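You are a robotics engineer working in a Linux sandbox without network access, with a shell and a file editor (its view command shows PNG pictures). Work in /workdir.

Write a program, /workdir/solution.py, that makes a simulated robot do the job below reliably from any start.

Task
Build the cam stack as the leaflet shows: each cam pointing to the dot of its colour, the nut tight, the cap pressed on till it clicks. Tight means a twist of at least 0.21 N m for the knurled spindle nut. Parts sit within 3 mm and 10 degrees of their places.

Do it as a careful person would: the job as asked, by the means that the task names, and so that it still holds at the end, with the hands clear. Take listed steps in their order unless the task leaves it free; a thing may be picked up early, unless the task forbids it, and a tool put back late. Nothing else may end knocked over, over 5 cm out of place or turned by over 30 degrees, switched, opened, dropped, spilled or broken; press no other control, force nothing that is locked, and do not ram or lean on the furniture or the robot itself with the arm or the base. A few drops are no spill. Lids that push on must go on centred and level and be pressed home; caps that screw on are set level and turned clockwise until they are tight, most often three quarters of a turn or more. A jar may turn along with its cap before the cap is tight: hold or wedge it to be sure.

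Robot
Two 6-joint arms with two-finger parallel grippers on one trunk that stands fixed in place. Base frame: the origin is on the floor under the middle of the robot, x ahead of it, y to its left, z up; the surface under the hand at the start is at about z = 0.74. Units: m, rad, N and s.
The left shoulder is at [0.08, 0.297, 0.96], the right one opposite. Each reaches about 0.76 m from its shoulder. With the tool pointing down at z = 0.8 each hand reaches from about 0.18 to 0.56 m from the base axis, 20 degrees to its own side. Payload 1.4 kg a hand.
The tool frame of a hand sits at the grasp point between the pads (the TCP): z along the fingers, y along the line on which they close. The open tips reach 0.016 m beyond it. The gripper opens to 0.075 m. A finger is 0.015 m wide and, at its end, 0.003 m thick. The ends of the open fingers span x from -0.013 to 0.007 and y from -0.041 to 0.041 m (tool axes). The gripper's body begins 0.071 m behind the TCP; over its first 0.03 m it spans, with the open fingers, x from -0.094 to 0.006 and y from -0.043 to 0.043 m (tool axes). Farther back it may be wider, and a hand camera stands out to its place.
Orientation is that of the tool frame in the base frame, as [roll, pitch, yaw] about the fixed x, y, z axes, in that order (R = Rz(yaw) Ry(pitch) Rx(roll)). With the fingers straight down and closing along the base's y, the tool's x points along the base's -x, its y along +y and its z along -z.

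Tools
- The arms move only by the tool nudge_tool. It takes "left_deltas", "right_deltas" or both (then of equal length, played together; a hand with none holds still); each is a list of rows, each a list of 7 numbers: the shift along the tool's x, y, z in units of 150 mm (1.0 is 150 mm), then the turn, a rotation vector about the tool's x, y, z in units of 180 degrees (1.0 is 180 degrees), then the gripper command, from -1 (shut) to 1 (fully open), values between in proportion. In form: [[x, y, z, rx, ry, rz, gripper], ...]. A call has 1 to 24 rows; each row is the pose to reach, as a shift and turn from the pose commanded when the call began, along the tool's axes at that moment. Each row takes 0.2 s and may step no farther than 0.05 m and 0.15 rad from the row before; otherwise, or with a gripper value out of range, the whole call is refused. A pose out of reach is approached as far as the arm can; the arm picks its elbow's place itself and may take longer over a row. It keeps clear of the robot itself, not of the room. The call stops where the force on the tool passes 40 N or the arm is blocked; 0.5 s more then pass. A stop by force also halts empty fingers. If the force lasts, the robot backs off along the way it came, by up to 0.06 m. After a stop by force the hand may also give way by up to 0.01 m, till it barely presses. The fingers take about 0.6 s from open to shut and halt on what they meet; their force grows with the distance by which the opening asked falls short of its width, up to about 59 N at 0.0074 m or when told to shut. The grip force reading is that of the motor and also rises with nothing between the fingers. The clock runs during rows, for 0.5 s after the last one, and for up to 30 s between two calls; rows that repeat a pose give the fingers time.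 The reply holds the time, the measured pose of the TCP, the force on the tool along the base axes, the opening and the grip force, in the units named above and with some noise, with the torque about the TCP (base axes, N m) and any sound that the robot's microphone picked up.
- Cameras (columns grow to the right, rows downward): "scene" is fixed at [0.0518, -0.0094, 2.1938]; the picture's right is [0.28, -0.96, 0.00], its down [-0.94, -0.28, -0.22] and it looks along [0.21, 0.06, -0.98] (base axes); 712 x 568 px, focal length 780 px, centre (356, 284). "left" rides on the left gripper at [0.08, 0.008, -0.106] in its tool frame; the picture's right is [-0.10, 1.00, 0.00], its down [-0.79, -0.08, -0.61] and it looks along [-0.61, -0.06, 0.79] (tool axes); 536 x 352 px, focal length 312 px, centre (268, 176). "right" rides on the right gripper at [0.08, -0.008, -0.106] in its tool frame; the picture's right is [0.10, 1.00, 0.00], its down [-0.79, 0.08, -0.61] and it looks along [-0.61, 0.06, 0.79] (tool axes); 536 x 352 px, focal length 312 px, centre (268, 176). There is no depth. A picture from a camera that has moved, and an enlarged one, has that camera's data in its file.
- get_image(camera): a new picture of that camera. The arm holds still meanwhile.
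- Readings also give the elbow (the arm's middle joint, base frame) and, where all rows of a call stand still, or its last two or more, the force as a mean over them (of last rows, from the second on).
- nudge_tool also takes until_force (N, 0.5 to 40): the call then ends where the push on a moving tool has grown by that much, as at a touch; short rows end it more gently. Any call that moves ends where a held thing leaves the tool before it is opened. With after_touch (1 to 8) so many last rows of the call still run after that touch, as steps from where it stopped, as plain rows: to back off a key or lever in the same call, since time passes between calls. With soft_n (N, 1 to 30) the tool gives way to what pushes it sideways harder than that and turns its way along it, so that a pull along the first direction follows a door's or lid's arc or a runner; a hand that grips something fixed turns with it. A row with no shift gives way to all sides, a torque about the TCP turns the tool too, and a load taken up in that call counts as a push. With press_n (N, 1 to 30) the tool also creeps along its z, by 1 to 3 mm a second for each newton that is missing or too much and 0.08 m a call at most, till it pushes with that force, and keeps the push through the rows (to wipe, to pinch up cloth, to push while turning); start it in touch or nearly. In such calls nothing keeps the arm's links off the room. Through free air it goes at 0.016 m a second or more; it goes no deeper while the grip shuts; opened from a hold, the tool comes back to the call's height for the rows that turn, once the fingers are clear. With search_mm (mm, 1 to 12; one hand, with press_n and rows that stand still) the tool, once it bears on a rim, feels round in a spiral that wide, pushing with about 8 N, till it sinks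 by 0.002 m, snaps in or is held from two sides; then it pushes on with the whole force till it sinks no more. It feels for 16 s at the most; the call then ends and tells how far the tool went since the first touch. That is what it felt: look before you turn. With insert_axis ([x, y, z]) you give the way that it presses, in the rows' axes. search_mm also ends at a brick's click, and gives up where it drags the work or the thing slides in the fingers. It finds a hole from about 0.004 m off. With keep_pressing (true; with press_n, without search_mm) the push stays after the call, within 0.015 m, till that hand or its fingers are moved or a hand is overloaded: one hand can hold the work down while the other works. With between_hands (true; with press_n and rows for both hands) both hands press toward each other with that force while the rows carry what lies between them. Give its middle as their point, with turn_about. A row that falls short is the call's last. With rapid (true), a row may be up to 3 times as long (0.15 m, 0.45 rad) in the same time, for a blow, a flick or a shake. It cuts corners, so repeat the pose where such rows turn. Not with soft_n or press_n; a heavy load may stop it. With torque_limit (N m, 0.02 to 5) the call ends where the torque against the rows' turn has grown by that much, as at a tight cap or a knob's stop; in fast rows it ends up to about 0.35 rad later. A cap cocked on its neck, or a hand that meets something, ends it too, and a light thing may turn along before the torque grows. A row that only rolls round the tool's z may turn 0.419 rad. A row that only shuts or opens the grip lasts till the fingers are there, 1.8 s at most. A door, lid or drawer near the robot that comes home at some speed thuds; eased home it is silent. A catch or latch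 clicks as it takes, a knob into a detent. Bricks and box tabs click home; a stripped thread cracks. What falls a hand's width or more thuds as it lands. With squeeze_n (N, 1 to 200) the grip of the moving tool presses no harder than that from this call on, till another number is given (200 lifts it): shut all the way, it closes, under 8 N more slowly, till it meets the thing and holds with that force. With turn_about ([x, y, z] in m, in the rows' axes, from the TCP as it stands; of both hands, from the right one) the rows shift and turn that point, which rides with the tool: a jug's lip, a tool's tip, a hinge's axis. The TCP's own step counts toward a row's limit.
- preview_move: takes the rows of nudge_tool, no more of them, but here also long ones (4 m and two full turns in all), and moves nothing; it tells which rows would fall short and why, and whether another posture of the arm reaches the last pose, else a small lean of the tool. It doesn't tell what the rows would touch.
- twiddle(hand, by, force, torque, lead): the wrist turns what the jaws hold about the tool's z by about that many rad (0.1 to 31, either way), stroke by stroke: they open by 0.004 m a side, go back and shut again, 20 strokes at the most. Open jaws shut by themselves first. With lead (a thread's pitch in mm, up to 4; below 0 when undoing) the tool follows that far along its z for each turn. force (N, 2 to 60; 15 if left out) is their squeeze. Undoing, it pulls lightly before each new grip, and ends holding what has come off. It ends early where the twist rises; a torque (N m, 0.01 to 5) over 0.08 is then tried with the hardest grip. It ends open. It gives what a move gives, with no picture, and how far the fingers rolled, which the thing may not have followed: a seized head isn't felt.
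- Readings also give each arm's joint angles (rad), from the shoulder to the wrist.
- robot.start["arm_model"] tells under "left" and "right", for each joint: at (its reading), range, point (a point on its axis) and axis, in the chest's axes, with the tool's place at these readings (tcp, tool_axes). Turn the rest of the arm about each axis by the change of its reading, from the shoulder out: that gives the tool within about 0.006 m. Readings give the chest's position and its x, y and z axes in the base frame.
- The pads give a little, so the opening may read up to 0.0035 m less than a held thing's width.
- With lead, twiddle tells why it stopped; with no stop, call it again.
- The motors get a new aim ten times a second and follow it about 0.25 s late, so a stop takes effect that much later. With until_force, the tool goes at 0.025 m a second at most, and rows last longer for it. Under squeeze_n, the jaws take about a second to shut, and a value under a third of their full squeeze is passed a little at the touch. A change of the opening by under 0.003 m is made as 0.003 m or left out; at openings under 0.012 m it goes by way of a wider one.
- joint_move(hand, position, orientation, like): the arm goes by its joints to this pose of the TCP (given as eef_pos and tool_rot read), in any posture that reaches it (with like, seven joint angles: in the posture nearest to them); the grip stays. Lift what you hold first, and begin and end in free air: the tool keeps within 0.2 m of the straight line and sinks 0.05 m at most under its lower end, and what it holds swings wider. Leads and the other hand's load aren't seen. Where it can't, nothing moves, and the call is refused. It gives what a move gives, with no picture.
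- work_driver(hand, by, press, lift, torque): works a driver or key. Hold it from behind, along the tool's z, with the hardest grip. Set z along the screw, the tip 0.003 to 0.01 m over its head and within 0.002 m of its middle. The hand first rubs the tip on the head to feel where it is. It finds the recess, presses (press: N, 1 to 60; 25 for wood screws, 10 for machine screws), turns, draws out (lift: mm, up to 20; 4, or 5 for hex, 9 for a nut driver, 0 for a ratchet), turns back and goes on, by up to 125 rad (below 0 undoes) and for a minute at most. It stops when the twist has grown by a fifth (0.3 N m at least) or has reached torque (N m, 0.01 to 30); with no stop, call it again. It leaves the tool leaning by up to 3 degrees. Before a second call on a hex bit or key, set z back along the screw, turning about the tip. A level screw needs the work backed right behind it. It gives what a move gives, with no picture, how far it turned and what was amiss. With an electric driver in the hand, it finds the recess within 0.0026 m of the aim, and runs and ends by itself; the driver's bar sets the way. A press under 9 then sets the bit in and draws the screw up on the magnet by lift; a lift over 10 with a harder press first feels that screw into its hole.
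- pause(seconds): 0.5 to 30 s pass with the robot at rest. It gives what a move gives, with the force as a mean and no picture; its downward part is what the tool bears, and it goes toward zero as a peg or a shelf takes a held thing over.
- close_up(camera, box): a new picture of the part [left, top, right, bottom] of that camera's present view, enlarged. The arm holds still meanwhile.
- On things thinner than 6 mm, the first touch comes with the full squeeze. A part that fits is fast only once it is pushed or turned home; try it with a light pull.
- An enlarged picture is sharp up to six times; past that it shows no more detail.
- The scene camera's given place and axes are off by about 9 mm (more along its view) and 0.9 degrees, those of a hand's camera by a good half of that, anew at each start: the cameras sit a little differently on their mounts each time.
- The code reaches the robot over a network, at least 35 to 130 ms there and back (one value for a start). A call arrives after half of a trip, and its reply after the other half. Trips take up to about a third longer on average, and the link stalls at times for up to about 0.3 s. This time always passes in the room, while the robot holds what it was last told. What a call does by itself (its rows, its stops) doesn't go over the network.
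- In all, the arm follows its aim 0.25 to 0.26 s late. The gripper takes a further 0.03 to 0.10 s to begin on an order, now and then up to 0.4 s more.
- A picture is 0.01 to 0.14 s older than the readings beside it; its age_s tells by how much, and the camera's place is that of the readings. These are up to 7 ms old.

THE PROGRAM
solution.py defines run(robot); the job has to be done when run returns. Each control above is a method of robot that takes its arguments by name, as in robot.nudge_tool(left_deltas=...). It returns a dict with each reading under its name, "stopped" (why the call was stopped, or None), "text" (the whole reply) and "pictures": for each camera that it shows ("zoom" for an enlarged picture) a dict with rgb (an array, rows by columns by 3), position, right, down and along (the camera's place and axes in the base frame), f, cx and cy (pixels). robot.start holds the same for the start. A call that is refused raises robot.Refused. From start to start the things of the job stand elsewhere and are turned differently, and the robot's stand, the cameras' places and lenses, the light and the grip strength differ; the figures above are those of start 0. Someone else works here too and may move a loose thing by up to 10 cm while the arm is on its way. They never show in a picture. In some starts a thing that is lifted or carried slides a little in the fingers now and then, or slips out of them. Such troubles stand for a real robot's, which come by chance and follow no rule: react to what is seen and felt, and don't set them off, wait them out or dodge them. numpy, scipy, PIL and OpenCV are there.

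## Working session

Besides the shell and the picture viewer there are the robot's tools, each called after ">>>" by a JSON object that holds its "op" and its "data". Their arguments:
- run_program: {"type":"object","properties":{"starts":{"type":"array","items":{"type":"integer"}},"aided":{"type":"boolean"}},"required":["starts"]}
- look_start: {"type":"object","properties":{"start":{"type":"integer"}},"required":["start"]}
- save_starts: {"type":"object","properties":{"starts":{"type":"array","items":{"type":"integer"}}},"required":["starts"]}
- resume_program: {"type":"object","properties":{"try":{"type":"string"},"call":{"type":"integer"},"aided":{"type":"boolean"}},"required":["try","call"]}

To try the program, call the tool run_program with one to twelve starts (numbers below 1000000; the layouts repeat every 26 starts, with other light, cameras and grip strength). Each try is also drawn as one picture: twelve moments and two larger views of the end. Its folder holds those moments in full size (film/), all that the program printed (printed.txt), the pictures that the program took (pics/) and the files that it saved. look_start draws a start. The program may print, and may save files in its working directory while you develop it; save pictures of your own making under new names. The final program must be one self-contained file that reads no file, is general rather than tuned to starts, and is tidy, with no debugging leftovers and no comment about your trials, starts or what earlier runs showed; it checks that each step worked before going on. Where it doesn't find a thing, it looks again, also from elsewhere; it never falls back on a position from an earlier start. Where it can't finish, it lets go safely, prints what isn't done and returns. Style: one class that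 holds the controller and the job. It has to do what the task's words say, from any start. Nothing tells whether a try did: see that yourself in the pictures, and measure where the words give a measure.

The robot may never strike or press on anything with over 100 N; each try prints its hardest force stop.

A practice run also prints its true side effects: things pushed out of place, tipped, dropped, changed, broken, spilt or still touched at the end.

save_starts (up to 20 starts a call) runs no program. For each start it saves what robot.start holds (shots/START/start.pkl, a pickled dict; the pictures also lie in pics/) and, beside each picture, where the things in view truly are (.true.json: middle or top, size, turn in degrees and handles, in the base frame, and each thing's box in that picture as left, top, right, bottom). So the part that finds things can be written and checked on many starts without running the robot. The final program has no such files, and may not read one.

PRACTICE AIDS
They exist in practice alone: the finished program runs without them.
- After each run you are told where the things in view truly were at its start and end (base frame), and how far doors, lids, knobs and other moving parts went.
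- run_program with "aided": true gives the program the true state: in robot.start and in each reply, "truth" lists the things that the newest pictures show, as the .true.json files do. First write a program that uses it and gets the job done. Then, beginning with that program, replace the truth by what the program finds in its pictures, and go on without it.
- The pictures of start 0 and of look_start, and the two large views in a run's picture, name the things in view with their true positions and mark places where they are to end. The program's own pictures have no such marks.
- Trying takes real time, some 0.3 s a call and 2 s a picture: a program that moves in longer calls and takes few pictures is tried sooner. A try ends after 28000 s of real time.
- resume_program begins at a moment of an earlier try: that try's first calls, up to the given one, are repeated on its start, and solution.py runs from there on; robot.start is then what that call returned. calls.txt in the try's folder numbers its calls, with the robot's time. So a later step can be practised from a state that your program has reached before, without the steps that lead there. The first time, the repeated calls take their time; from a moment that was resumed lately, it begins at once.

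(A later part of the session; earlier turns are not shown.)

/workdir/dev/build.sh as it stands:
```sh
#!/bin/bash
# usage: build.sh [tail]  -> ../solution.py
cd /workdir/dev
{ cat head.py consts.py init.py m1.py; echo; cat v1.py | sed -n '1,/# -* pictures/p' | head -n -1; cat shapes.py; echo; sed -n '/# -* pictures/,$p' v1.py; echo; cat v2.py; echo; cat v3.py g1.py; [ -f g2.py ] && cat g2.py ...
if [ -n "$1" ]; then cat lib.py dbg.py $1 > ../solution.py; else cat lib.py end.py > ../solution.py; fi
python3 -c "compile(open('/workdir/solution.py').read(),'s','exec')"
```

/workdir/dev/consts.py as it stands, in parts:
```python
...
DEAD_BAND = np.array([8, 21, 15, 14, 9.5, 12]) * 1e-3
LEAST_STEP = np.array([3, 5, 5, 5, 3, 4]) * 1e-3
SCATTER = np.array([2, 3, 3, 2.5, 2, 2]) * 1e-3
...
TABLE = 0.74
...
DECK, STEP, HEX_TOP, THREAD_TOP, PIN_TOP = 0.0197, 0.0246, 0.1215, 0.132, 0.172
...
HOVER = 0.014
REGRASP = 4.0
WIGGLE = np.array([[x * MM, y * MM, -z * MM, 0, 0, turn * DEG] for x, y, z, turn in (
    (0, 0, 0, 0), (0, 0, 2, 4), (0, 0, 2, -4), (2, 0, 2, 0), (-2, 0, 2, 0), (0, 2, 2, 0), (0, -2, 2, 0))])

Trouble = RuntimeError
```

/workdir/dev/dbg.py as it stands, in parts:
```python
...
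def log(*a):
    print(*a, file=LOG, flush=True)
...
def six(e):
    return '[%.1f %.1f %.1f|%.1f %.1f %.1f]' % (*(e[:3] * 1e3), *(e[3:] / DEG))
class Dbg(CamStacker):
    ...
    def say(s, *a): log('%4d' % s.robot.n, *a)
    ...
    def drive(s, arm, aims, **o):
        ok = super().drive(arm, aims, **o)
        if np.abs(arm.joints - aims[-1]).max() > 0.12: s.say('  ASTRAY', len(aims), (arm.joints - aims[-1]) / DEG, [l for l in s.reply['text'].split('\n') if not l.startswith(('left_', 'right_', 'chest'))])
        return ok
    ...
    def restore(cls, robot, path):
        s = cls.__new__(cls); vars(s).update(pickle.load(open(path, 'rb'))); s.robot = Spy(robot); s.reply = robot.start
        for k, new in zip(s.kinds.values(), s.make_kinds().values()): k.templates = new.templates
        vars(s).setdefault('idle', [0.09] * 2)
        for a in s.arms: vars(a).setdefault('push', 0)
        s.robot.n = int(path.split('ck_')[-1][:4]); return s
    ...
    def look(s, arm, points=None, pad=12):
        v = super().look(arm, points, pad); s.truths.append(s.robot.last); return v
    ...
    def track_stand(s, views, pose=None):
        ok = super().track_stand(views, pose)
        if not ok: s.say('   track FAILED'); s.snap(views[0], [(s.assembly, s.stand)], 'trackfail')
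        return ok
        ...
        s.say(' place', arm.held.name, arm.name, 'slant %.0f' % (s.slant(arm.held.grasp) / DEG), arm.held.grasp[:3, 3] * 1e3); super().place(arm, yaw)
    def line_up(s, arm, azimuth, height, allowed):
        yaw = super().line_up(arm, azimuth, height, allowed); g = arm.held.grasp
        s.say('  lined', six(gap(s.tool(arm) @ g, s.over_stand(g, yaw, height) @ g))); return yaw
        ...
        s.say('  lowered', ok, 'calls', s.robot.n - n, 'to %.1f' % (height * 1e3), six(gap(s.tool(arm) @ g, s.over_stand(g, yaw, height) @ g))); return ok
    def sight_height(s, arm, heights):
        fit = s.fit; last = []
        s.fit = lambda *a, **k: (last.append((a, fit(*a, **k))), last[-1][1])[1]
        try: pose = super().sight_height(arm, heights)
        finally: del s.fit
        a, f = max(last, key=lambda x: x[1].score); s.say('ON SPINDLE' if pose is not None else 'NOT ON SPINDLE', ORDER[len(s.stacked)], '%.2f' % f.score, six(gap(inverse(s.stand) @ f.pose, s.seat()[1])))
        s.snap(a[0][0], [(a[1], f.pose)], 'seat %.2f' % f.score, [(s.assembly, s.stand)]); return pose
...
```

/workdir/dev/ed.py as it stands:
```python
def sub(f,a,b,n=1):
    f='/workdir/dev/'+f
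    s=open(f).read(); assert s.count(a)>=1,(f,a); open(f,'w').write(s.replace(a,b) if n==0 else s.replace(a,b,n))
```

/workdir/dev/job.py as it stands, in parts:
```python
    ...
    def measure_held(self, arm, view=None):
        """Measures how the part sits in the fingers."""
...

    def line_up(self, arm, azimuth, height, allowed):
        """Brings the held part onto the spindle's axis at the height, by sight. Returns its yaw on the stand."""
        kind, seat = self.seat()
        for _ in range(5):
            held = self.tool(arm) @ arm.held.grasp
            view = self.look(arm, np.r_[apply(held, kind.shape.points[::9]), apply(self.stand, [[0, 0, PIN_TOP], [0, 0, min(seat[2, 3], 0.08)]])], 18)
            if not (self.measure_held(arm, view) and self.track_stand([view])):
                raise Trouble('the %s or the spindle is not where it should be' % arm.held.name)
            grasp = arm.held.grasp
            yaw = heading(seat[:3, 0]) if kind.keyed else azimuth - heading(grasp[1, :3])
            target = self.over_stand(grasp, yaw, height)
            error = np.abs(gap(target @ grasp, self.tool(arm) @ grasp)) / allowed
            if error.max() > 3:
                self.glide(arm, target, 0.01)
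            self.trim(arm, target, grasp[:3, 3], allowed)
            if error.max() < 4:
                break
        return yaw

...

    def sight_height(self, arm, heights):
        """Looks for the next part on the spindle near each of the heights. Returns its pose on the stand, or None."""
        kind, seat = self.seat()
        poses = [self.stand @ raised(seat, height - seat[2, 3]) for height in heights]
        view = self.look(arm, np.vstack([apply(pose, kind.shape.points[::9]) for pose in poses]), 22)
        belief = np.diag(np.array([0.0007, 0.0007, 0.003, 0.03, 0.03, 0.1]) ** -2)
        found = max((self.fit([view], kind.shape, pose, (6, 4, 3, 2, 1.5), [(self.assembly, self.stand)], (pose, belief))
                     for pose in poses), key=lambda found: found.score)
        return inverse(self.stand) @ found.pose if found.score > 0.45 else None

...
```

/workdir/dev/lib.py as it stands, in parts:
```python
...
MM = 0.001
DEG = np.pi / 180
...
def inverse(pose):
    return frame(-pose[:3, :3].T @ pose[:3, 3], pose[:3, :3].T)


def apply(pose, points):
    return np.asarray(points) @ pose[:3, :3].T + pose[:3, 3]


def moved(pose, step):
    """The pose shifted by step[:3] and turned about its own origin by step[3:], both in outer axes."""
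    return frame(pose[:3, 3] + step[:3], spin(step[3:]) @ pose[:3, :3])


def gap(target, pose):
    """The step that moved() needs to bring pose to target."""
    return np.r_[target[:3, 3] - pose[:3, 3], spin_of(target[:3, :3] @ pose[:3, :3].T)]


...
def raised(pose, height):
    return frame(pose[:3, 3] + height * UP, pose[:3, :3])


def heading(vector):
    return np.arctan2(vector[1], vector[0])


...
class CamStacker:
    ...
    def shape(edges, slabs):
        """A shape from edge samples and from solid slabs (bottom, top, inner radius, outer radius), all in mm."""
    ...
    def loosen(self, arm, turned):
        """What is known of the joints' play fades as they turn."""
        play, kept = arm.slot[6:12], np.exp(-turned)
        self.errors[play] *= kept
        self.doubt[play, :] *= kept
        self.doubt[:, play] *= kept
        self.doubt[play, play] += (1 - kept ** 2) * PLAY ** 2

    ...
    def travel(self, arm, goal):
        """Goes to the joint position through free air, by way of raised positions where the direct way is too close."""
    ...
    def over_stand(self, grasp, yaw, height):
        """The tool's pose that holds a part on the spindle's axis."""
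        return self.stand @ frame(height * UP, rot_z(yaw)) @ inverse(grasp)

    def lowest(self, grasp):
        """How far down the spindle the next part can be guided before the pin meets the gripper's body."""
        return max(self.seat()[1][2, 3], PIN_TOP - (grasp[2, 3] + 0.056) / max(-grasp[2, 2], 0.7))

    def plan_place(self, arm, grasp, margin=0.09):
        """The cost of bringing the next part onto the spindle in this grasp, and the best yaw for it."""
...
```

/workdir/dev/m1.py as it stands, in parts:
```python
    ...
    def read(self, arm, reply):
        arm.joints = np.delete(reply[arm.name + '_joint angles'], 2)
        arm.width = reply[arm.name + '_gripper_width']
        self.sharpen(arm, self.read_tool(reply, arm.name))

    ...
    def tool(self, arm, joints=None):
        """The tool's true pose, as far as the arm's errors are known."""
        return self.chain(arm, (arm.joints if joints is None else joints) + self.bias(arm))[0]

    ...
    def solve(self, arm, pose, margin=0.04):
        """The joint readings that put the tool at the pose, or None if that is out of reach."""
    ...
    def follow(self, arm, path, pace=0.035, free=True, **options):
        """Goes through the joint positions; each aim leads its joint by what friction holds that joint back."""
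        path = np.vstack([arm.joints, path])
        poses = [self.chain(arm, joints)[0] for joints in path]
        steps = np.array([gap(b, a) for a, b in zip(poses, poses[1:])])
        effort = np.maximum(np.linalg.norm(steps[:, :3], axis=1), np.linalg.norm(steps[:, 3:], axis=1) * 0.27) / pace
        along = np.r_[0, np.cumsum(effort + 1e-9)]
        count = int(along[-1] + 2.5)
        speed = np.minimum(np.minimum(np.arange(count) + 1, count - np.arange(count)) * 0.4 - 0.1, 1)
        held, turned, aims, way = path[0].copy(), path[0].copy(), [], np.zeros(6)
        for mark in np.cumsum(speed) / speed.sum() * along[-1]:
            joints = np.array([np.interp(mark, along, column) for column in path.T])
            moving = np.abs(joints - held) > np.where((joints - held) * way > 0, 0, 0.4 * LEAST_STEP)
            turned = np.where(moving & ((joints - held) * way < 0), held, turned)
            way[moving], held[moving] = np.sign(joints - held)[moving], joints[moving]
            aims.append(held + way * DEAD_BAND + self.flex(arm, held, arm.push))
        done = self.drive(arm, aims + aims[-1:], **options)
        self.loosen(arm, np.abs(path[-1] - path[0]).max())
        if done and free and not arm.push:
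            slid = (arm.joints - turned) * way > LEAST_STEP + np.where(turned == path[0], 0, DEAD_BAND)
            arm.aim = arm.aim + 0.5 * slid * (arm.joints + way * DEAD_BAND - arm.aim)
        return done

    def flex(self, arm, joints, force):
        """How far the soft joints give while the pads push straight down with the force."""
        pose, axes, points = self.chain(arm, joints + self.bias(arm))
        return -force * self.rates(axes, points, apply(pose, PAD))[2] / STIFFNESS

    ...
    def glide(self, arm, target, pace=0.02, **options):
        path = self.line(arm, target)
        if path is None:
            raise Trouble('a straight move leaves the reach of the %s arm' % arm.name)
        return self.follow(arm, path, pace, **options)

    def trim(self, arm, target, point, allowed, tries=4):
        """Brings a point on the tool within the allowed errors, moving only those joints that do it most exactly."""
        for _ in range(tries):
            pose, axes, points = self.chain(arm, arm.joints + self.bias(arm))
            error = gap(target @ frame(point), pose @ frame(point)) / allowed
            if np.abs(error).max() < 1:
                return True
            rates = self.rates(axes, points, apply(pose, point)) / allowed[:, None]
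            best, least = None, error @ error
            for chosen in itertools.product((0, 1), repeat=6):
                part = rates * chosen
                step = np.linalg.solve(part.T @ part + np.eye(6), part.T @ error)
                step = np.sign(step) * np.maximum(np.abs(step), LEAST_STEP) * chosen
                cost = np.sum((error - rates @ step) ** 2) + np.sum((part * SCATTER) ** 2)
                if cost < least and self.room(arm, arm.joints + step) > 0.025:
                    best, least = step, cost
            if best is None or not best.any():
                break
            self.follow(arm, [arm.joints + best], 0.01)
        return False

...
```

```bash
cd /workdir/dev; python3 - <<'EOF'
from ed import sub
s=open('job.py').read()
a=s.index("    def line_up(self"); b=s.index("    def sight_height(self")
s=s[:a]+'''    def line_up(self, arm, azimuth, height, allowed, offset):
        """Brings the held part onto the spindle's axis at the height, by sight. Returns the tool's pose for that."""
        kind, seat = self.seat()
        for _ in range(4):
            held = self.tool(arm) @ arm.held.grasp
            view = self.look(arm, np.r_[apply(held, kind.shape.points[::9]), apply(self.stand, [[0, 0, PIN_TOP], [0, 0, min(seat[2, 3], 0.08)]])], 18)
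            if not (self.measure_held(arm, view) and self.track_stand([view])):
                raise Trouble('the %s or the spindle is not where it should be' % arm.held.name)
            grasp = arm.held.grasp
            yaw = heading(seat[:3, 0]) if kind.keyed else azimuth - heading(grasp[1, :3])
            target = moved(self.over_stand(grasp, yaw, height) @ grasp, offset) @ inverse(grasp)
            error = gap(target @ grasp, self.tool(arm) @ grasp)
            if np.abs(error / allowed).max() > 3:
                self.glide(arm, target, 0.01)
            self.trim(arm, target, grasp[:3, 3], allowed, 8)
            if np.linalg.norm(error[:3]) < 0.015 and np.linalg.norm(error[3:]) < 0.08:
                break
        return target

    def height_on_stand(self, arm):
        return (self.tool(arm) @ arm.held.grasp)[2, 3] - TABLE

    def slide_to(self, arm, pose, height):
        """Moves the held part along the spindle to the height, keeping the pose otherwise. Returns the height reached."""
        self.glide(arm, raised(pose, TABLE + height - (pose @ arm.held.grasp)[2, 3]), 0.006, free=False)
        return self.height_on_stand(arm)

    def slip_over(self, arm, azimuth, ledge, allowed):
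        """Eases the held part past a ledge of the spindle, lining it up anew each time that it catches."""
        level = ledge + arm.held.kind.half
        for offset in RETRIES:
            pose = self.line_up(arm, azimuth, level + 0.0035, allowed, offset)
            if self.slide_to(arm, pose, level - 0.009) < level - 0.0042:
                return pose
            self.slide_to(arm, pose, level + 0.006)
        raise Trouble('the %s does not go onto the spindle' % arm.held.name)

    def place(self, arm, yaw):
        """Guides the held part over the pin and down the spindle as far as the hand can go."""
        kind = arm.held.kind
        azimuth = yaw + heading(arm.held.grasp[1, :3])
        self.travel(arm, self.solve(arm, self.over_stand(arm.held.grasp, yaw, PIN_TOP + kind.half + HOVER)))
        fine = np.array([0.0007, 0.0007, 0.0018, 0.02, 0.02, 0.015 if kind.keyed else 0.1])
        if kind.name in ('cam', 'ring'):
            self.slide_to(arm, self.slip_over(arm, azimuth, PIN_TOP, 2 * fine), HEX_TOP + kind.half + 0.005)
        pose = self.slip_over(arm, azimuth, HEX_TOP if kind.name in ('cam', 'ring') else PIN_TOP, fine)
        self.slide_to(arm, pose, THREAD_TOP + kind.half if kind.name == 'nut' else self.lowest(arm.held.grasp))

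'''+s[b:]
open('job.py','w').write(s)
s=open('consts.py').read(); a=s.index('WIGGLE ='); b=s.index('Trouble =')
s=s[:a]+'''
# Offsets at which to try again where a part catches on the spindle.
RETRIES = np.array([[x * MM, y * MM, 0, 0, 0, turn * DEG] for x, y, turn in (
    (0, 0, 0), (0, 0, 0), (1.2, 0, 2), (-1.2, 0, -2), (0, 1.2, -2), (0, -1.2, 2), (0, 0, 0))])

'''+s[b:]
open('consts.py','w').write(s)
s=open('m1.py').read(); a=s.index("        held, turned, aims, way ="); b=s.index("    def flex(")
s=s[:a]+'''        lag = arm.aim - arm.joints - self.flex(arm, arm.joints, arm.push)
        held, aims, way, lead = path[0].copy(), [], np.zeros(6), np.zeros(6)
        for mark in np.cumsum(speed) / speed.sum() * along[-1]:
            joints = np.array([np.interp(mark, along, column) for column in path.T])
            moving = np.abs(joints - held) > np.where((joints - held) * way > 0, 0, 0.4 * LEAST_STEP)
            turning = moving & ((joints - held) * way <= 0)
            taut = free & (way == 0) & (np.abs(lag * np.sign(joints - held) / DEAD_BAND - 1.3) < 0.6)
            way[moving], held[moving] = np.sign(joints - held)[moving], joints[moving]
            lead[turning] = np.where(taut, lag, way * DEAD_BAND)[turning]
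            aims.append(held + lead + self.flex(arm, held, arm.push))
        done = self.drive(arm, aims + aims[-1:], **options)
        self.loosen(arm, np.abs(path[-1] - path[0]).max())
        if done and free and not arm.push:
            arm.aim = arm.aim + 0.4 * np.abs(way) * np.clip(arm.joints + way * DEAD_BAND - arm.aim, -0.03, 0.03)
        return done

'''+s[b:]
open('m1.py','w').write(s)
sub('m1.py',"""                cost = np.sum((error - rates @ step) ** 2) + np.sum((part * SCATTER) ** 2)
""","""                slack = 1 - np.clip(np.sign(step) * (arm.aim - arm.joints) / DEAD_BAND, -1, 1)
                cost = np.sum((error - rates @ step) ** 2) + np.sum((part * SCATTER * (0.7 + 0.4 * slack)) ** 2)
""")
s=open('dbg.py').read(); a=s.index("    def line_up(s"); b=s.index("    def sight_height(s")
s=s[:a]+'''    def line_up(s, arm, *a):
        n = s.robot.n; pose = super().line_up(arm, *a); g = arm.held.grasp
        s.say('  lined', s.robot.n - n, six(gap(s.tool(arm) @ g, pose @ g))); return pose
    def slide_to(s, arm, pose, height):
        h = super().slide_to(arm, pose, height); g = arm.held.grasp; e = gap(s.tool(arm) @ g, pose @ g); e[2] = h - height
        s.say('  slid to %.1f' % (height * 1e3), six(e), 'F', s.reply[arm.name + '_wrist_force'][2]); return h
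'''+s[b:]
open('dbg.py','w').write(s)
EOF
cat > s4.py <<'EOF'
def run(robot):
    J = Dbg.restore(robot, '/workdir/runs/033_start6/ck_0593_held.pkl')
    arm = J.arms[1]; rng = np.random.default_rng(0)
    cost, yaw = J.plan_place(arm, arm.held.grasp, 0.06); g = arm.held.grasp
    J.travel(arm, J.solve(arm, J.over_stand(g, yaw, 0.2)))
    allowed = np.array([0.0007, 0.0007, 0.0018, 0.02, 0.02, 0.015])
    for k in range(25):
        off = rng.normal(0, 1, 6) * [.002, .002, 0, .01, .01, .02]
        J.glide(arm, moved(J.over_stand(g, yaw, 0.208), off), 0.01)
        n = J.robot.n; t = J.over_stand(g, yaw, 0.198)
        J.glide(arm, t, 0.01); e0 = six(gap(J.tool(arm) @ g, t @ g))
        ok = J.trim(arm, t, g[:3, 3], allowed, 8); e1 = six(gap(J.tool(arm) @ g, t @ g)); n = J.robot.n - n - 1
        t = J.over_stand(g, yaw, 0.192); J.glide(arm, t, 0.006, free=False)
        log(e0, ok, n, e1, six(gap(J.tool(arm) @ g, t @ g)))
EOF
./build.sh s4.py
```

```text
(no output)
```

>>> {"op": "resume_program", "data": {"try": "033_start6", "call": 593, "aided": true}}

```text
start 6: the program ran to its end; ended at 1262 s after 148 calls; force stops 0; side effects: cams bearing is still touched; picture: runs/034_start6/film.png
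truly, at the start (base frame, m): spindle stand middle [0.522, -0.103, 0.826], turned 68.0 degrees; red cam middle [0.553, 0.272, 0.762], turned 72.0 degrees; brass spacer ring middle [0.457, -0.216, 0.762], turned -137.0 degrees; white cam middle [0.486, 0.198, 0.762], turned 138.0 degrees; brass spacer ring middle [0.374, -0.286, 0.744], turned -106.0 degrees; green cam middle [0.414, 0.179, 0.762], turned -120.0 degrees; brass spacer ring middle [0.402, -0.469, 0.744], turned 73.0 degrees; yellow cam middle [0.561, 0.182, 0.762], turned 21.0 degrees; brass spacer ring middle [0.627, -0.244, 0.744], turned 94.0 degrees; blue cam middle [0.551, 0.356, 0.762], turned 47.0 degrees; brass spacer ring middle [0.427, -0.421, 0.762], turned -36.0 degrees; orange cam middle [0.373, 0.313, 0.744], turned 59.0 degrees; bronze bearing sleeve middle [0.452, -0.367, 0.765], turned 9.0 degrees; knurled spindle nut middle [0.55, -0.351, 0.765], turned -90.0 degrees; black spindle cap middle [0.518, -0.434, 0.769], turned -146.0 degrees; black parts board middle [0.51, -0.32, 0.749], turned -90.0 degrees
truly, at the end (base frame, m): spindle stand middle [0.376, 0.001, 0.826], turned 64.0 degrees; red cam middle [0.383, 0.001, 0.768], turned 4.0 degrees; white cam middle [0.373, 0.006, 0.786], turned 124.0 degrees; green cam middle [0.374, -0.005, 0.804], turned -116.0 degrees; yellow cam middle [0.38, 0.007, 0.822], turned 62.0 degrees; blue cam middle [0.38, -0.004, 0.84], turned -60.0 degrees; orange cam middle [0.37, 0.001, 0.858], turned -180.0 degrees; bronze bearing sleeve middle [0.377, 0.001, 0.934], turned 17.0 degrees; knurled spindle nut middle [0.376, 0.001, 0.87], turned -62.0 degrees; black spindle cap middle [0.518, -0.434, 0.769], turned -146.0 degrees; black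 parts board middle [0.505, 0.263, 0.749], turned -87.0 degrees; black parts board middle [0.51, -0.32, 0.749], turned -90.0 degrees; cam stack leaflet middle [0.777, 0.023, 0.873], turned -90.0 degrees
```

```bash
cut -c1-130 /workdir/runs/034_start6/log.txt
```

```text
 594       ask [ 915  108 -671  514   90  747] err [5 3 0 0 2 1] lag0 [  1 -23 -16   9  -2   0]
 595       ask [ -3  -4 -33  27   0 -10] err [ -2   4 -19  17   1  -1] lag0 [  5  19 -16  14   8  11]
 596       ask [  1  -5  60 -53  -3   8] err [ 1  6 -4 -3  0  2] lag0 [ -7 -23  -4   4  -1 -11]
 597       ask [ 0 -8  8  0  0 -6] err [ 0 -1  7  0  2 -6] lag0 [ -2 -26  17 -12  -9  11]
 598       ask [ 0 -5  0 -6  0 10] err [ 0  5  1 -3  1  5] lag0 [  0 -24  12   0  -2  -8]
 599       ask [  0   0  18 -14  -2  -6] err [  1   1 -12   2   1  -2] lag0 [  0 -25  -1 -12  -1   9]
[0.8 1.4 -1.6|0.1 -0.0 -0.1] True 2 [0.4 0.4 -1.6|0.1 -0.2 -0.3] [1.6 1.6 2.4|0.3 -0.4 0.2]
 600       ask [   4   32 -108   88   13    4] err [ 1 -8  7 -1  4  1] lag0 [  0  -1  27 -16 -10 -10]
 601       ask [ -6 -23  84 -64 -18  -2] err [-1  4 -2 -7  9 -4] lag0 [  7  26 -19  14   7  12]
 602       ask [  0 -10  10   0 -12   0] err [ 2 -2 -1  1 -3  0] lag0 [ -8 -24  16 -10 -15 -10]
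 603       ask [0 0 0 0 7 4] err [-1  0  1 -1 -5  1] lag0 [ -2 -21  16  -1 -11   0]
 604       ask [  0   4  19 -18   3  -1] err [-1 -2  1 -4 -3  0] lag0 [ 1  0 -1  1 12 11]
[3.0 -0.1 -1.5|-0.2 -0.6 0.1] True 2 [-0.5 0.5 0.5|0.3 -0.1 -0.0] [0.6 0.7 0.6|0.3 -0.1 -0.0]
 605       ask [ 10  -7 -50  63  14  14] err [ 0 -1 10  2  1 -1] lag0 [  1  23  14 -10  12   1]
 606       ask [-10  13  10 -35 -13 -14] err [-7  3 -5 -3 -2 -7] lag0 [  8 -21 -21  13  10  12]
 607       ask [  0   0   6   0 -15   0] err [ 1 -2  3 -2  3  1] lag0 [ -4  19  18 -12  -8  -8]
 608       ask [  5  -4  24 -21  14   5] err [ 1  1 -1 -3 -1  1] lag0 [ -1   2  15   2 -11  -1]
[3.1 -1.0 -0.2|0.2 -0.1 -0.0] True 1 [0.1 -0.0 -1.6|0.5 0.5 0.1] [0.2 1.2 -0.1|0.2 -0.1 0.1]
 609       ask [ -1   1 -67  54  -6  -6] err [-1 -1  0  6  1 -1] lag0 [  7 -22  16 -11  10  11]
 610       ask [  1   1  38 -32   5   6] err [ 0  0 -5 -3  0  4] lag0 [  2  -1 -15  10 -10 -12]
 611       ask [ 0  0  7  0  0 -6] err [ 0 -1  9 -1 -2 -4] lag0 [ -1  -1  18 -12  10  10]
 612       ask [ 0 -5  0 -6  0  0] err [ 0  0 -2 -2  0  2] lag0 [  0   1  11   1   2 -10]
 613       ask [0 0 5 0 0 0] err [ 0  0 -2 -2  0  0] lag0 [  0 -21   2 -13   0  -2]
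 614       ask [0 0 0 5 0 0] err [-1 -1  1  4 -2 -1] lag0 [ 0  0 16  2  0  0]
 615       ask [ 0  0  0 -6  0  0] err [ 0  1 -1  3  2  0] lag0 [ 1  1 -1 12  2  1]
 616       ask [  1   4  17 -18   2   5] err [ 1 -3  5 -7  2  3] lag0 [  0  -1   1 -16  -2   0]
[1.0 1.5 1.2|0.3 -0.3 -0.2] True 5 [-0.4 -0.6 -0.3|0.1 -0.0 0.3] [0.2 0.6 -0.1|0.1 -0.2 -0.1]
 617       ask [   1   25 -105   88    8   -8] err [-1  1 -9 10 -2 -3] lag0 [-2 24 10 -7  8  9]
 618       ask [ -1 -20  81 -65  -8   7] err [ 2  4 -1 -5  5 11] lag0 [  0  22 -10   8   9 -10]
 619       ask [ 0 -7  7  0  0 -8] err [ 0 -3  4 -4  2  3] lag0 [ -1 -23  16 -11 -13   6]
 620       ask [ -2   4  19 -17  -7  -6] err [-3 -3 -6 -4  0  2] lag0 [  0 -20  13   4  -2 -14]
[0.9 1.1 -1.2|-0.0 -0.2 -0.6] True 1 [0.4 -0.0 0.5|-0.0 -0.5 -0.3] [2.6 0.8 2.7|0.5 -0.5 -0.3]
 621       ask [  3   1 -54  65  -7  -7] err [ 6  0 -5  4 -2 -5] lag0 [ -5  24  21 -10 -10 -14]
 622       ask [ -6   5  36 -38   8  10] err [-1  6 -8  2 -3  2] lag0 [  5  -1 -12  12  -9 -10]
 623       ask [0 0 5 0 0 0] err [ 1  0 12  1 -1 -1] lag0 [ -7  18  20 -15  11  11]
 624       ask [  0 -11   0 -10   5   0] err [ 0  9  0 -2 -4  1] lag0 [-1  0 11 -1  1  1]
 625       ask [ 0 -8  0  0  5  0] err [  1 -12   2  -1   2  -1] lag0 [  0 -26   0 -13  12  -1]
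 626       ask [ 0 11  0  0  0  0] err [-2  1  0  0 -1 -1] lag0 [ -1 -17  -2   1  10   1]
 627       ask [  0   2  17 -15  -3   0] err [ 1  0  2 -8  1  2] lag0 [ 2 20  0  0  1  1]
[0.9 1.0 -0.2|0.2 0.1 -0.1] True 4 [0.5 -0.3 -0.9|0.0 -0.3 -0.1] [0.9 1.3 -0.6|0.2 -0.3 -0.0]
 628       ask [  1 -22 -31  39  -8 -29] err [-2 -2  3  4 -1 -4] lag0 [ -1  21  13  -6 -11  -1]
 629       ask [ 0 27 -3 -9  8 32] err [  2  -1 -11  -3   4   6] lag0 [  1 -20 -17  12 -10 -10]
 630       ask [ 0  7  0 12  0 -5] err [ 0 -6  0 -7 -2 -3] lag0 [ -2  22  -9 -12   7   8]
 631       ask [0 6 0 7 0 0] err [ 1  0  0  3 -1  1] lag0 [  0  25   0  18   2 -10]
 632       ask [ 0  5 -5  0  5  0] err [-1  5  3 -1  1 -1] lag0 [-1 24  0 15  1 -1]
 633       ask [ 0 -9  0  0  0  6] err [-2  8 -5  3 -1  0] lag0 [  1  20 -17   1   9   1]
 634       ask [ 0 -5  0  0 -6 -5] err [ 0 -6  3 -2  0 -2] lag0 [  2 -26   5  -3   1  12]
 635       ask [ -1  -7  43 -38  -1   2] err [ 2 -1  5 -4  2  6] lag0 [  0 -20  -3   2 -10 -11]
[2.2 2.4 3.2|0.5 -0.8 -0.3] False 5 [-0.1 0.1 2.0|-0.1 0.1 0.1] [-0.5 0.4 -0.9|-0.0 -0.1 -0.3]
 636       ask [  -4   46 -145  111  -16  -47] err [-2 -6  2  5 -2 -3] lag0 [ -1 -20  10 -10  -2   6]
 637       ask [  5 -36 109 -86  16  44] err [ 3 -1  4 -8 -2  3] lag0 [ -7  25 -16  11  -8 -10]
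 638       ask [ 0 -5  6  0  8  0] err [-3  5 -3  1 -4 -1] lag0 [  6 -20  13  -9  10  10]
 639       ask [  0  -1  22 -18  -3  -2] err [ 0 -2  3 -4  2 -4] lag0 [  3 -23  15  -1  12   1]
[-0.1 2.0 -0.3|0.3 -0.2 -0.0] True 1 [0.7 -0.3 -1.1|-0.0 -0.2 -0.2] [0.7 -0.1 -0.1|-0.0 -0.2 0.2]
 640       ask [   3   48 -144  107    5   -7] err [ 2 -7  4  3  1 -1] lag0 [  0   3  12 -10 -12  -8]
 641       ask [ -5 -37 109 -81  -9  13] err [ -3  11 -11   3   7   4] lag0 [  7  25 -17  12   9 -11]
 642       ask [  0  -9   7   0 -15  -6] err [ 1 -8  6 -3 -4 -5] lag0 [ -6 -28  22 -16 -14   9]
 643       ask [0 0 0 0 8 6] err [ 0  2 -1  1 -3  0] lag0 [ -1 -20  15   3 -10  -9]
 644       ask [0 0 0 0 4 0] err [ 1  0  0  0 -2  0] lag0 [ 0 -2  1 -1 11 12]
 645       ask [0 0 0 0 4 0] err [-1  0  0  0 -4  0] lag0 [-1  0  0  0 12  0]
 646       ask [  2   1  27 -26   6   1] err [ 2  0 -4  0  4  0] lag0 [ 1  0  0  0 13  0]
[2.8 -0.9 -1.7|-0.4 -0.1 -0.5] True 4 [-0.5 -0.1 1.2|0.3 0.2 0.0] [0.6 0.8 0.9|-0.0 -0.3 0.1]
 647       ask [  4 -16 -35  41   2  19] err [ 2 -2 10  0  6  3] lag0 [  6  -1  19 -14   6  -1]
 648       ask [ -8  20   1 -15 -12 -21] err [-5 -2  1 -4  4 -5] lag0 [  6 -20 -21  14   6  10]
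 649       ask [  0   0   5   0 -16   0] err [ 1 -3  5 -3  3  1] lag0 [ -5  22  -2 -11 -12  -9]
 650       ask [  3   2  17 -19   9   3] err [ 1 -1  1 -4 -4  3] lag0 [ -1   3  12   3 -13  -1]
[2.7 -1.5 0.7|0.0 -0.4 -0.0] True 1 [-0.5 -0.5 -0.9|0.4 0.3 0.1] [-0.3 1.6 -0.1|0.3 -0.0 -0.1]
 651       ask [ -4   6 -74  77   5   0] err [-4 -6  5 -2  1 -2] lag0 [  7  -1  14 -10  13   9]
 652       ask [  6   3  39 -46  -3  -1] err [  4  -2   4 -11   1   2] lag0 [ -6  24 -18  15  11   2]
 653       ask [0 0 0 7 8 0] err [-3  2 -1 11 -5 -1] lag0 [  6  24  13  -8 -10  -1]
 654       ask [  0   0   0 -11   0   6] err [ 1  1 -1  7  0  5] lag0 [ 3 -2  1  7 13  1]
 655       ask [ 0  0  0 -6  0 -8] err [ 0 -1 -1 -3  0 -2] lag0 [ -1  -1   1 -18   0   9]
 656       ask [ -1  -4  27 -21  -4  -1] err [ -3   2  -3 -12   1   2] lag0 [  0   1   1 -15   0 -11]
[0.4 2.4 -0.2|0.3 -0.4 0.1] False 3 [0.8 0.5 -0.6|-0.1 -0.3 -0.0] [3.7 1.5 -0.3|0.5 -0.6 -0.3]
 657       ask [   9   53 -153  128   14  -12] err [ 4 -1 -7  3  1 -3] lag0 [ -5 -23  18  -2 -11  -1]
 658       ask [-10 -51 134 -93 -16  13] err [-3 12 -9  0  4  6] lag0 [  6  21 -11  12   9 -10]
 659       ask [  0 -12   9   0 -11  -7] err [ 3 -8  9 -3  4 -6] lag0 [ -6 -28  20 -14 -12   8]
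 660       ask [ 0  0  0 -5  0  0] err [ 2  2 -2  4  0  2] lag0 [ -3 -21  13   3 -13  -9]
 661       ask [0 0 0 0 8 6] err [ 1  0  0 -2  0  5] lag0 [ -2  -2   2 -16   0  -2]
 662       ask [ 0  0  0  0  4 -4] err [-1  1 -1  0 -1 -4] lag0 [-1  0  0  2 10  9]
 663       ask [ -2   2  22 -20  -7   3] err [-4 -4 -4 -7 -2  0] lag0 [ 1 -1  1  0 10 -9]
[2.5 -0.1 -2.8|-0.3 0.0 -0.5] True 4 [0.4 -0.3 0.3|-0.2 -0.5 0.2] [3.1 1.1 2.7|0.7 -0.6 -0.2]
 664       ask [  5  23 -91  87  13 -19] err [ 2  1 -8  1 -3  0] lag0 [-4  2 19 -7 -8 12]
 665       ask [ -3 -17  74 -55  -8  20] err [-3  6 -1 -7  3  3] lag0 [  7  20 -10  13  12 -12]
 666       ask [  0 -11  10   0 -10  -5] err [ 2 -2  0 -2  2  1] lag0 [ -6 -24  16 -10 -12  10]
 667       ask [ 0  0  0  0  0 -5] err [-1  2 -1  1  0 -5] lag0 [ -2 -22  16   2 -12 -12]
 668       ask [  2   2  21 -18   4  11] err [ 3 -3 -5 -5 -2  6] lag0 [ 1 -2  1 -1  0 -9]
[2.5 0.2 -2.0|-0.0 -0.2 -0.4] True 2 [0.7 -0.0 0.0|0.3 -0.1 0.5] [0.6 3.1 2.3|0.6 -0.4 -0.1]
 669       ask [   5   30 -105   89   14   23] err [  2 -10   9  -5  -5   2] lag0 [ 5  1 20 -9 12  6]
 670       ask [-10 -15  73 -54  -7 -30] err [ -4  13 -20   8  -3  -1] lag0 [  7  27 -20  17  14  11]
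 671       ask [ 0 -8 10  0 -6  0] err [  2 -12  20  -8   1  -2] lag0 [ -6 -29  27 -19  -7 -11]
 672       ask [ 0  0  0 -9  4  0] err [ 1  1 -1  1  0  1] lag0 [ -2 -19  10   8  -9   2]
 673       ask [  1   2  19 -18   5   2] err [  0  -3   3 -10   0   5] lag0 [ -1  -1   1 -14   9  -1]
[2.3 0.6 -0.5|0.1 0.2 -0.1] True 2 [-0.2 0.3 -0.4|0.3 0.0 0.1] [1.2 1.5 0.4|0.4 -0.4 -0.3]
 674       ask [  6 -12 -43  50  -9 -32] err [ 3 -4 13 -7  6 -1] lag0 [-1  1 12 -4 10  7]
 675       ask [-9 22 -2 -8  3 28] err [ 0 -5  4 -8  2  7] lag0 [  6 -18 -23  18 -13 -12]
 676       ask [0 0 6 0 0 0] err [ 1 -1  3 -1 -2 -1] lag0 [-8 24 -2 -9  8  8]
 677       ask [ 0  0  0  0  0 -8] err [ 1  2 -3  3  0 -1] lag0 [-1  1 13  1  2  1]
 678       ask [ -1   2  19 -19   0   4] err [-4 -1 -8 -1 -1 -2] lag0 [ -1  -2   3  -3   0 -11]
[1.1 0.9 1.2|0.3 -0.5 -0.4] True 2 [-0.6 -0.1 -0.5|0.0 -0.1 0.3] [2.6 0.2 2.4|0.4 -0.4 -0.1]
 679       ask [  12   30 -104   90    3  -11] err [ 3 -4  1  1 -1 -6] lag0 [ -4  22  23 -13   1  14]
 680       ask [-11 -22  82 -65   0  18] err [ -3   8 -11   0   0   6] lag0 [  6  24 -16  14  10  -9]
 681       ask [ 0 -8 11  0 -6 -8] err [ 1 -8 16 -2 -4 -8] lag0 [ -6 -26  22 -14   0   8]
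 682       ask [  0   0   0 -12   6   9] err [ 1  1 -1  2  0  5] lag0 [ -1 -19   9   2  -7  -7]
 683       ask [  1   3  13 -14   3  -4] err [-1 -2  5 -7 -2 -3] lag0 [ -1  -1   1 -15   9   9]
[2.2 0.9 -0.6|0.1 -0.1 -0.5] True 2 [-0.6 0.1 -1.3|0.3 0.0 -0.3] [0.5 0.3 -0.5|0.2 -0.1 0.1]
 684       ask [   2   26 -109  100    6  -17] err [ 2 -3  0  7 -1  2] lag0 [ 0 23 10 -7 11 -9]
 685       ask [ -3 -19  75 -74  -3  18] err [-2  6 -7 -2  1  3] lag0 [  7  24 -15  10  11 -11]
 686       ask [ 0 -7  9  0 -7 -4] err [ 1  0 -3 -2 -2 -4] lag0 [ -7 -25  19 -13 -10  10]
 687       ask [ 0  0  5  0  0 -4] err [2 1 5 1 2 4] lag0 [ -1 -23  19   2  -9 -10]
 688       ask [ 0 -6  0 -6  6  6] err [-2  5 -1  2 -4  1] lag0 [ -2  -1  14  -1  -2 -13]
 689       ask [  2  -1  20 -20   3  -2] err [ 2  2 -8 -3 -3  0] lag0 [  2 -24   1 -15  12  11]
[2.1 0.5 -0.9|0.1 -0.1 -0.3] True 3 [-0.3 -0.4 -1.7|0.1 0.2 -0.1] [0.9 3.0 1.3|0.5 -0.3 0.1]
 690       ask [  1   3 -64  73  16 -12] err [-1 -4  7 -1  4 -3] lag0 [  6   0  23 -11  13   1]
 691       ask [ -2   2  37 -43 -17  14] err [-3 -2  3 -4  4  4] lag0 [  1  24 -19  15   9 -10]
 692       ask [  0   0   0   0 -10  -6] err [ 2  1 -5  3 -1 -1] lag0 [ -6  24  13 -12 -12   9]
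 693       ask [0 0 0 0 4 0] err [ 1  0  1 -1 -1  1] lag0 [ -2  -1   5  -3 -10 -11]
 694       ask [0 0 0 0 4 0] err [ 0  1 -2  2 -2 -2] lag0 [-1  0 -1  1 10 -1]
 695       ask [  0  -2  32 -26   2   4] err [ 1  1 -6 -2  1  2] lag0 [ 0 -1  2 -2 11  2]
[1.3 -0.9 0.0|-0.0 -0.2 -0.4] True 3 [0.3 0.7 0.9|0.2 -0.1 0.2] [1.1 1.5 1.0|0.2 -0.3 -0.1]
 696       ask [  7  -8 -46  60  -1   2] err [ 0  7 -9 10 -1 -1] lag0 [ -1 -22  21 -12   8  10]
 697       ask [ -9   3  32 -42   0  -4] err [-2 -3  0 -6 -1 -7] lag0 [  8 -26 -10   8   2  11]
 698       ask [ 0  0  6  0 -5  6] err [ 3 -1 -5  1  5  7] lag0 [ -7  23  15 -11   0  -8]
 699       ask [  0   0   5   0   0 -12] err [ 0  1 -1  1  0 -5] lag0 [ -3   1  18  -1 -12   8]
 700       ask [ -1   0  24 -22   1  11] err [-2  1  6 -9  3  3] lag0 [ 0 -1 18 -1  0 -9]
[1.9 0.2 1.1|0.3 -0.4 0.3] True 2 [-0.3 0.2 0.1|0.1 -0.1 0.7] [1.5 -0.4 -2.1|-0.1 -0.2 -0.3]
 701       ask [ -6  11 -90  82 -19 -32] err [ 4 -1  1  2  2  3] lag0 [-6 -2  9 -5  6  9]
 702       ask [  4  -9  54 -50  13  27] err [ 4  3  2 -8 -3  5] lag0 [ -9  21 -16  13 -11 -14]
 703       ask [ 0 -8  7  0 13  0] err [-2 -8 12 -4  0  0] lag0 [  6 -23  14  -9  11   9]
 704       ask [ 0  0  0 -7 -6 -4] err [ 1  0  2 -1  6 -2] lag0 [  2 -17   7   4  11   0]
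 705       ask [-3 10  5 -7 -9  1] err [-5  3 -3  2 -1 -1] lag0 [ -1   0  -2 -13 -13 -11]
[-0.6 2.7 -1.7|0.3 0.0 -0.0] True 2 [0.3 -0.5 -0.6|-0.1 -0.7 0.1] [1.3 -1.1 -0.5|-0.0 0.1 -0.2]
 706       ask [   9   32 -119   94   16   19] err [ 0 -9  1  4 -5  0] lag0 [ -3  18  18 -16  -8   0]
 707       ask [ -4 -23  92 -74  -9 -18] err [-2  6 -5 -2  5 -4] lag0 [  8  25 -16  12  12  12]
 708       ask [  0  -8   8   0 -11   0] err [ 1 -2  0 -1 -5  1] lag0 [ -7 -25  18 -13 -12 -10]
 709       ask [0 0 0 0 8 0] err [ 1  1  1  2 -2  1] lag0 [ -1 -22  17   1  -8  -1]
 710       ask [  0   0  25 -24   5   2] err [ 2  0  2 -7  0  5] lag0 [-1 -1 -1 -2 10 -1]
[2.5 -0.5 -1.5|-0.2 -0.2 0.1] True 2 [-0.6 0.4 0.3|0.2 0.1 0.1] [0.1 1.5 -0.8|0.2 -0.1 -0.2]
 711       ask [  9  -1 -65  69  16  -1] err [  1   1 -11  12  -4   2] lag0 [-2  0 13 -7 10  7]
 712       ask [-12   3  45 -49 -12  -5] err [-3 -4  7 -8  2 -9] lag0 [ 7  0 -9  7 12  0]
 713       ask [ 0  0  0  0 -9  7] err [ 2  1 -4  0  2  8] lag0 [ -6  23  11  -9 -11  -7]
 714       ask [  0   0   0   6   0 -12] err [ 0  1  0 14 -1 -6] lag0 [ -2  -1   4   0 -11   7]
 715       ask [  0   0   0 -14   5  12] err [  0  -1  -1 -15  -1   5] lag0 [ 0 -1  0  6  1 -8]
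 716       ask [ 0  0  0 16  0 -8] err [ 2 -3  6 -7 -1 -1] lag0 [ 0  1  1 -5 10  9]
 717       ask [0 0 0 0 6 5] err [ 0  3 -5  9 -4  2] lag0 [ -2   3  -6  18   1 -11]
 718       ask [ 0  0  0 -5  4  0] err [ 1 -1  2 -3  4 -1] lag0 [ 0 -3  5 -9 12 11]
 719       ask [0 0 0 0 0 6] err [ 1  2 -3  3 -1  6] lag0 [ -1   1  -2 -12   8   1]
 720       ask [  0   0   0   0   0 -10] err [ 0 -2  3 -3  0 -7] lag0 [-1 -2  3 -3  1  8]
 721       ask [ -3   1  24 -19  -7   4] err [-2  1 -1 -1 -1  1] lag0 [ 0  2 -3  3  0 -8]
[1.9 -1.0 -0.2|0.1 -0.4 0.3] False 8 [0.7 0.3 0.2|-0.1 -0.5 0.3] [0.8 -0.2 -0.4|0.1 0.0 -0.2]
 722       ask [   0   26 -109   87  -20  -23] err [ 1 -4  2  5  2 -1] lag0 [ -6  -2  16 -13  -8  11]
 723       ask [  1 -21  79 -65  19  24] err [  4  13 -12   5   2   5] lag0 [ -1  23 -16  11 -10 -11]
 724       ask [ 0 -9  6  0  9  0] err [-2 -7 13 -4 -4  0] lag0 [  5 -29  22 -17   8   9]
 725       ask [ 0  0  0 -7  0  0] err [-1  2 -2  1  0 -1] lag0 [  2 -21  12   4  11   0]
 726       ask [ -2  -1  24 -21  -7  -5] err [-1 -1 -4 -1  5 -1] lag0 [  1  -2   2 -15   0   1]
[-0.3 2.1 -2.4|-0.3 0.2 -0.1] True 2 [0.3 -0.0 -0.4|-0.2 -0.3 -0.2] [1.9 -0.3 1.3|-0.0 -0.5 -0.1]
 727       ask [ 11   0 -59  64 -11   4] err [ 1  0 -4  8 -4  9] lag0 [ -7   2  19 -13 -15 -11]
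 728       ask [-11   3  39 -46   9 -12] err [ -6  -5   8 -10  -3 -10] lag0 [  7   0 -13   9 -11   6]
 729       ask [  0   0   5   0 -11   7] err [ 3  3 -6  3  4  0] lag0 [-4 24 10 -8 11 -6]
 730       ask [  3  -1  21 -18  11   3] err [ 1  0  2 -3 -6  2] lag0 [ -3  -3  18  -3 -12  12]
[2.3 -1.1 -0.0|0.4 -0.2 0.2] True 1 [-0.2 0.6 -0.9|0.5 0.3 0.1] [-0.8 1.3 -0.4|0.3 0.2 -0.0]
 731       ask [  0   3 -71  64   9 -23] err [-2 -3  4  4  0 -2] lag0 [  7   1  13 -11  15  10]
 732       ask [  1   3  36 -39  -3  23] err [ 0  1 -4 -2  4  1] lag0 [  2  23 -17  11  13 -11]
 733       ask [ 0  0  6  0 -4  0] err [ 0 -1  9  0  1  0] lag0 [ -1  21  18 -13 -12  12]
 734       ask [ 0 -7  0 -6  0  4] err [ 1  4  1 -3  2  7] lag0 [  0   1  11   0 -12   0]
 735       ask [ 0 -5  0  0  0 -7] err [-1  6 -5  3 -2 -2] lag0 [ -1 -23  -1 -12  -2   8]
 736       ask [ 0 -6  5  0  0  0] err [ 0 -6 -5  0  0  0] lag0 [  1 -26   5  -3   2 -11]
 737       ask [0 6 5 0 0 0] err [ 0 -4 -1 -1  0  1] lag0 [  0 -20  18   0   0   0]
 738       ask [0 5 0 0 0 0] err [ 0  9  2  5  0 -1] lag0 [ 0 24 17  1  0 -1]
 739       ask [  0 -10   0  -5   0   0] err [ 0  3 -2 -3  1  0] lag0 [ 0 17 -2 -5  0  1]
 740       ask [ 0 -5  6  0  0  0] err [-1 -7  4  1 -1 -1] lag0 [  0 -23   2 -12  -1   0]
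 741       ask [  1  14   9 -13  -1  -2] err [ 0 -8 -1 -4  2 -4] lag0 [  1 -18  13  -1   1   1]
[1.7 0.5 0.6|0.1 -0.4 -0.1] False 8 [-0.3 -1.0 1.9|0.3 -0.4 -0.2] [1.4 0.4 3.5|0.4 -0.6 0.2]
```

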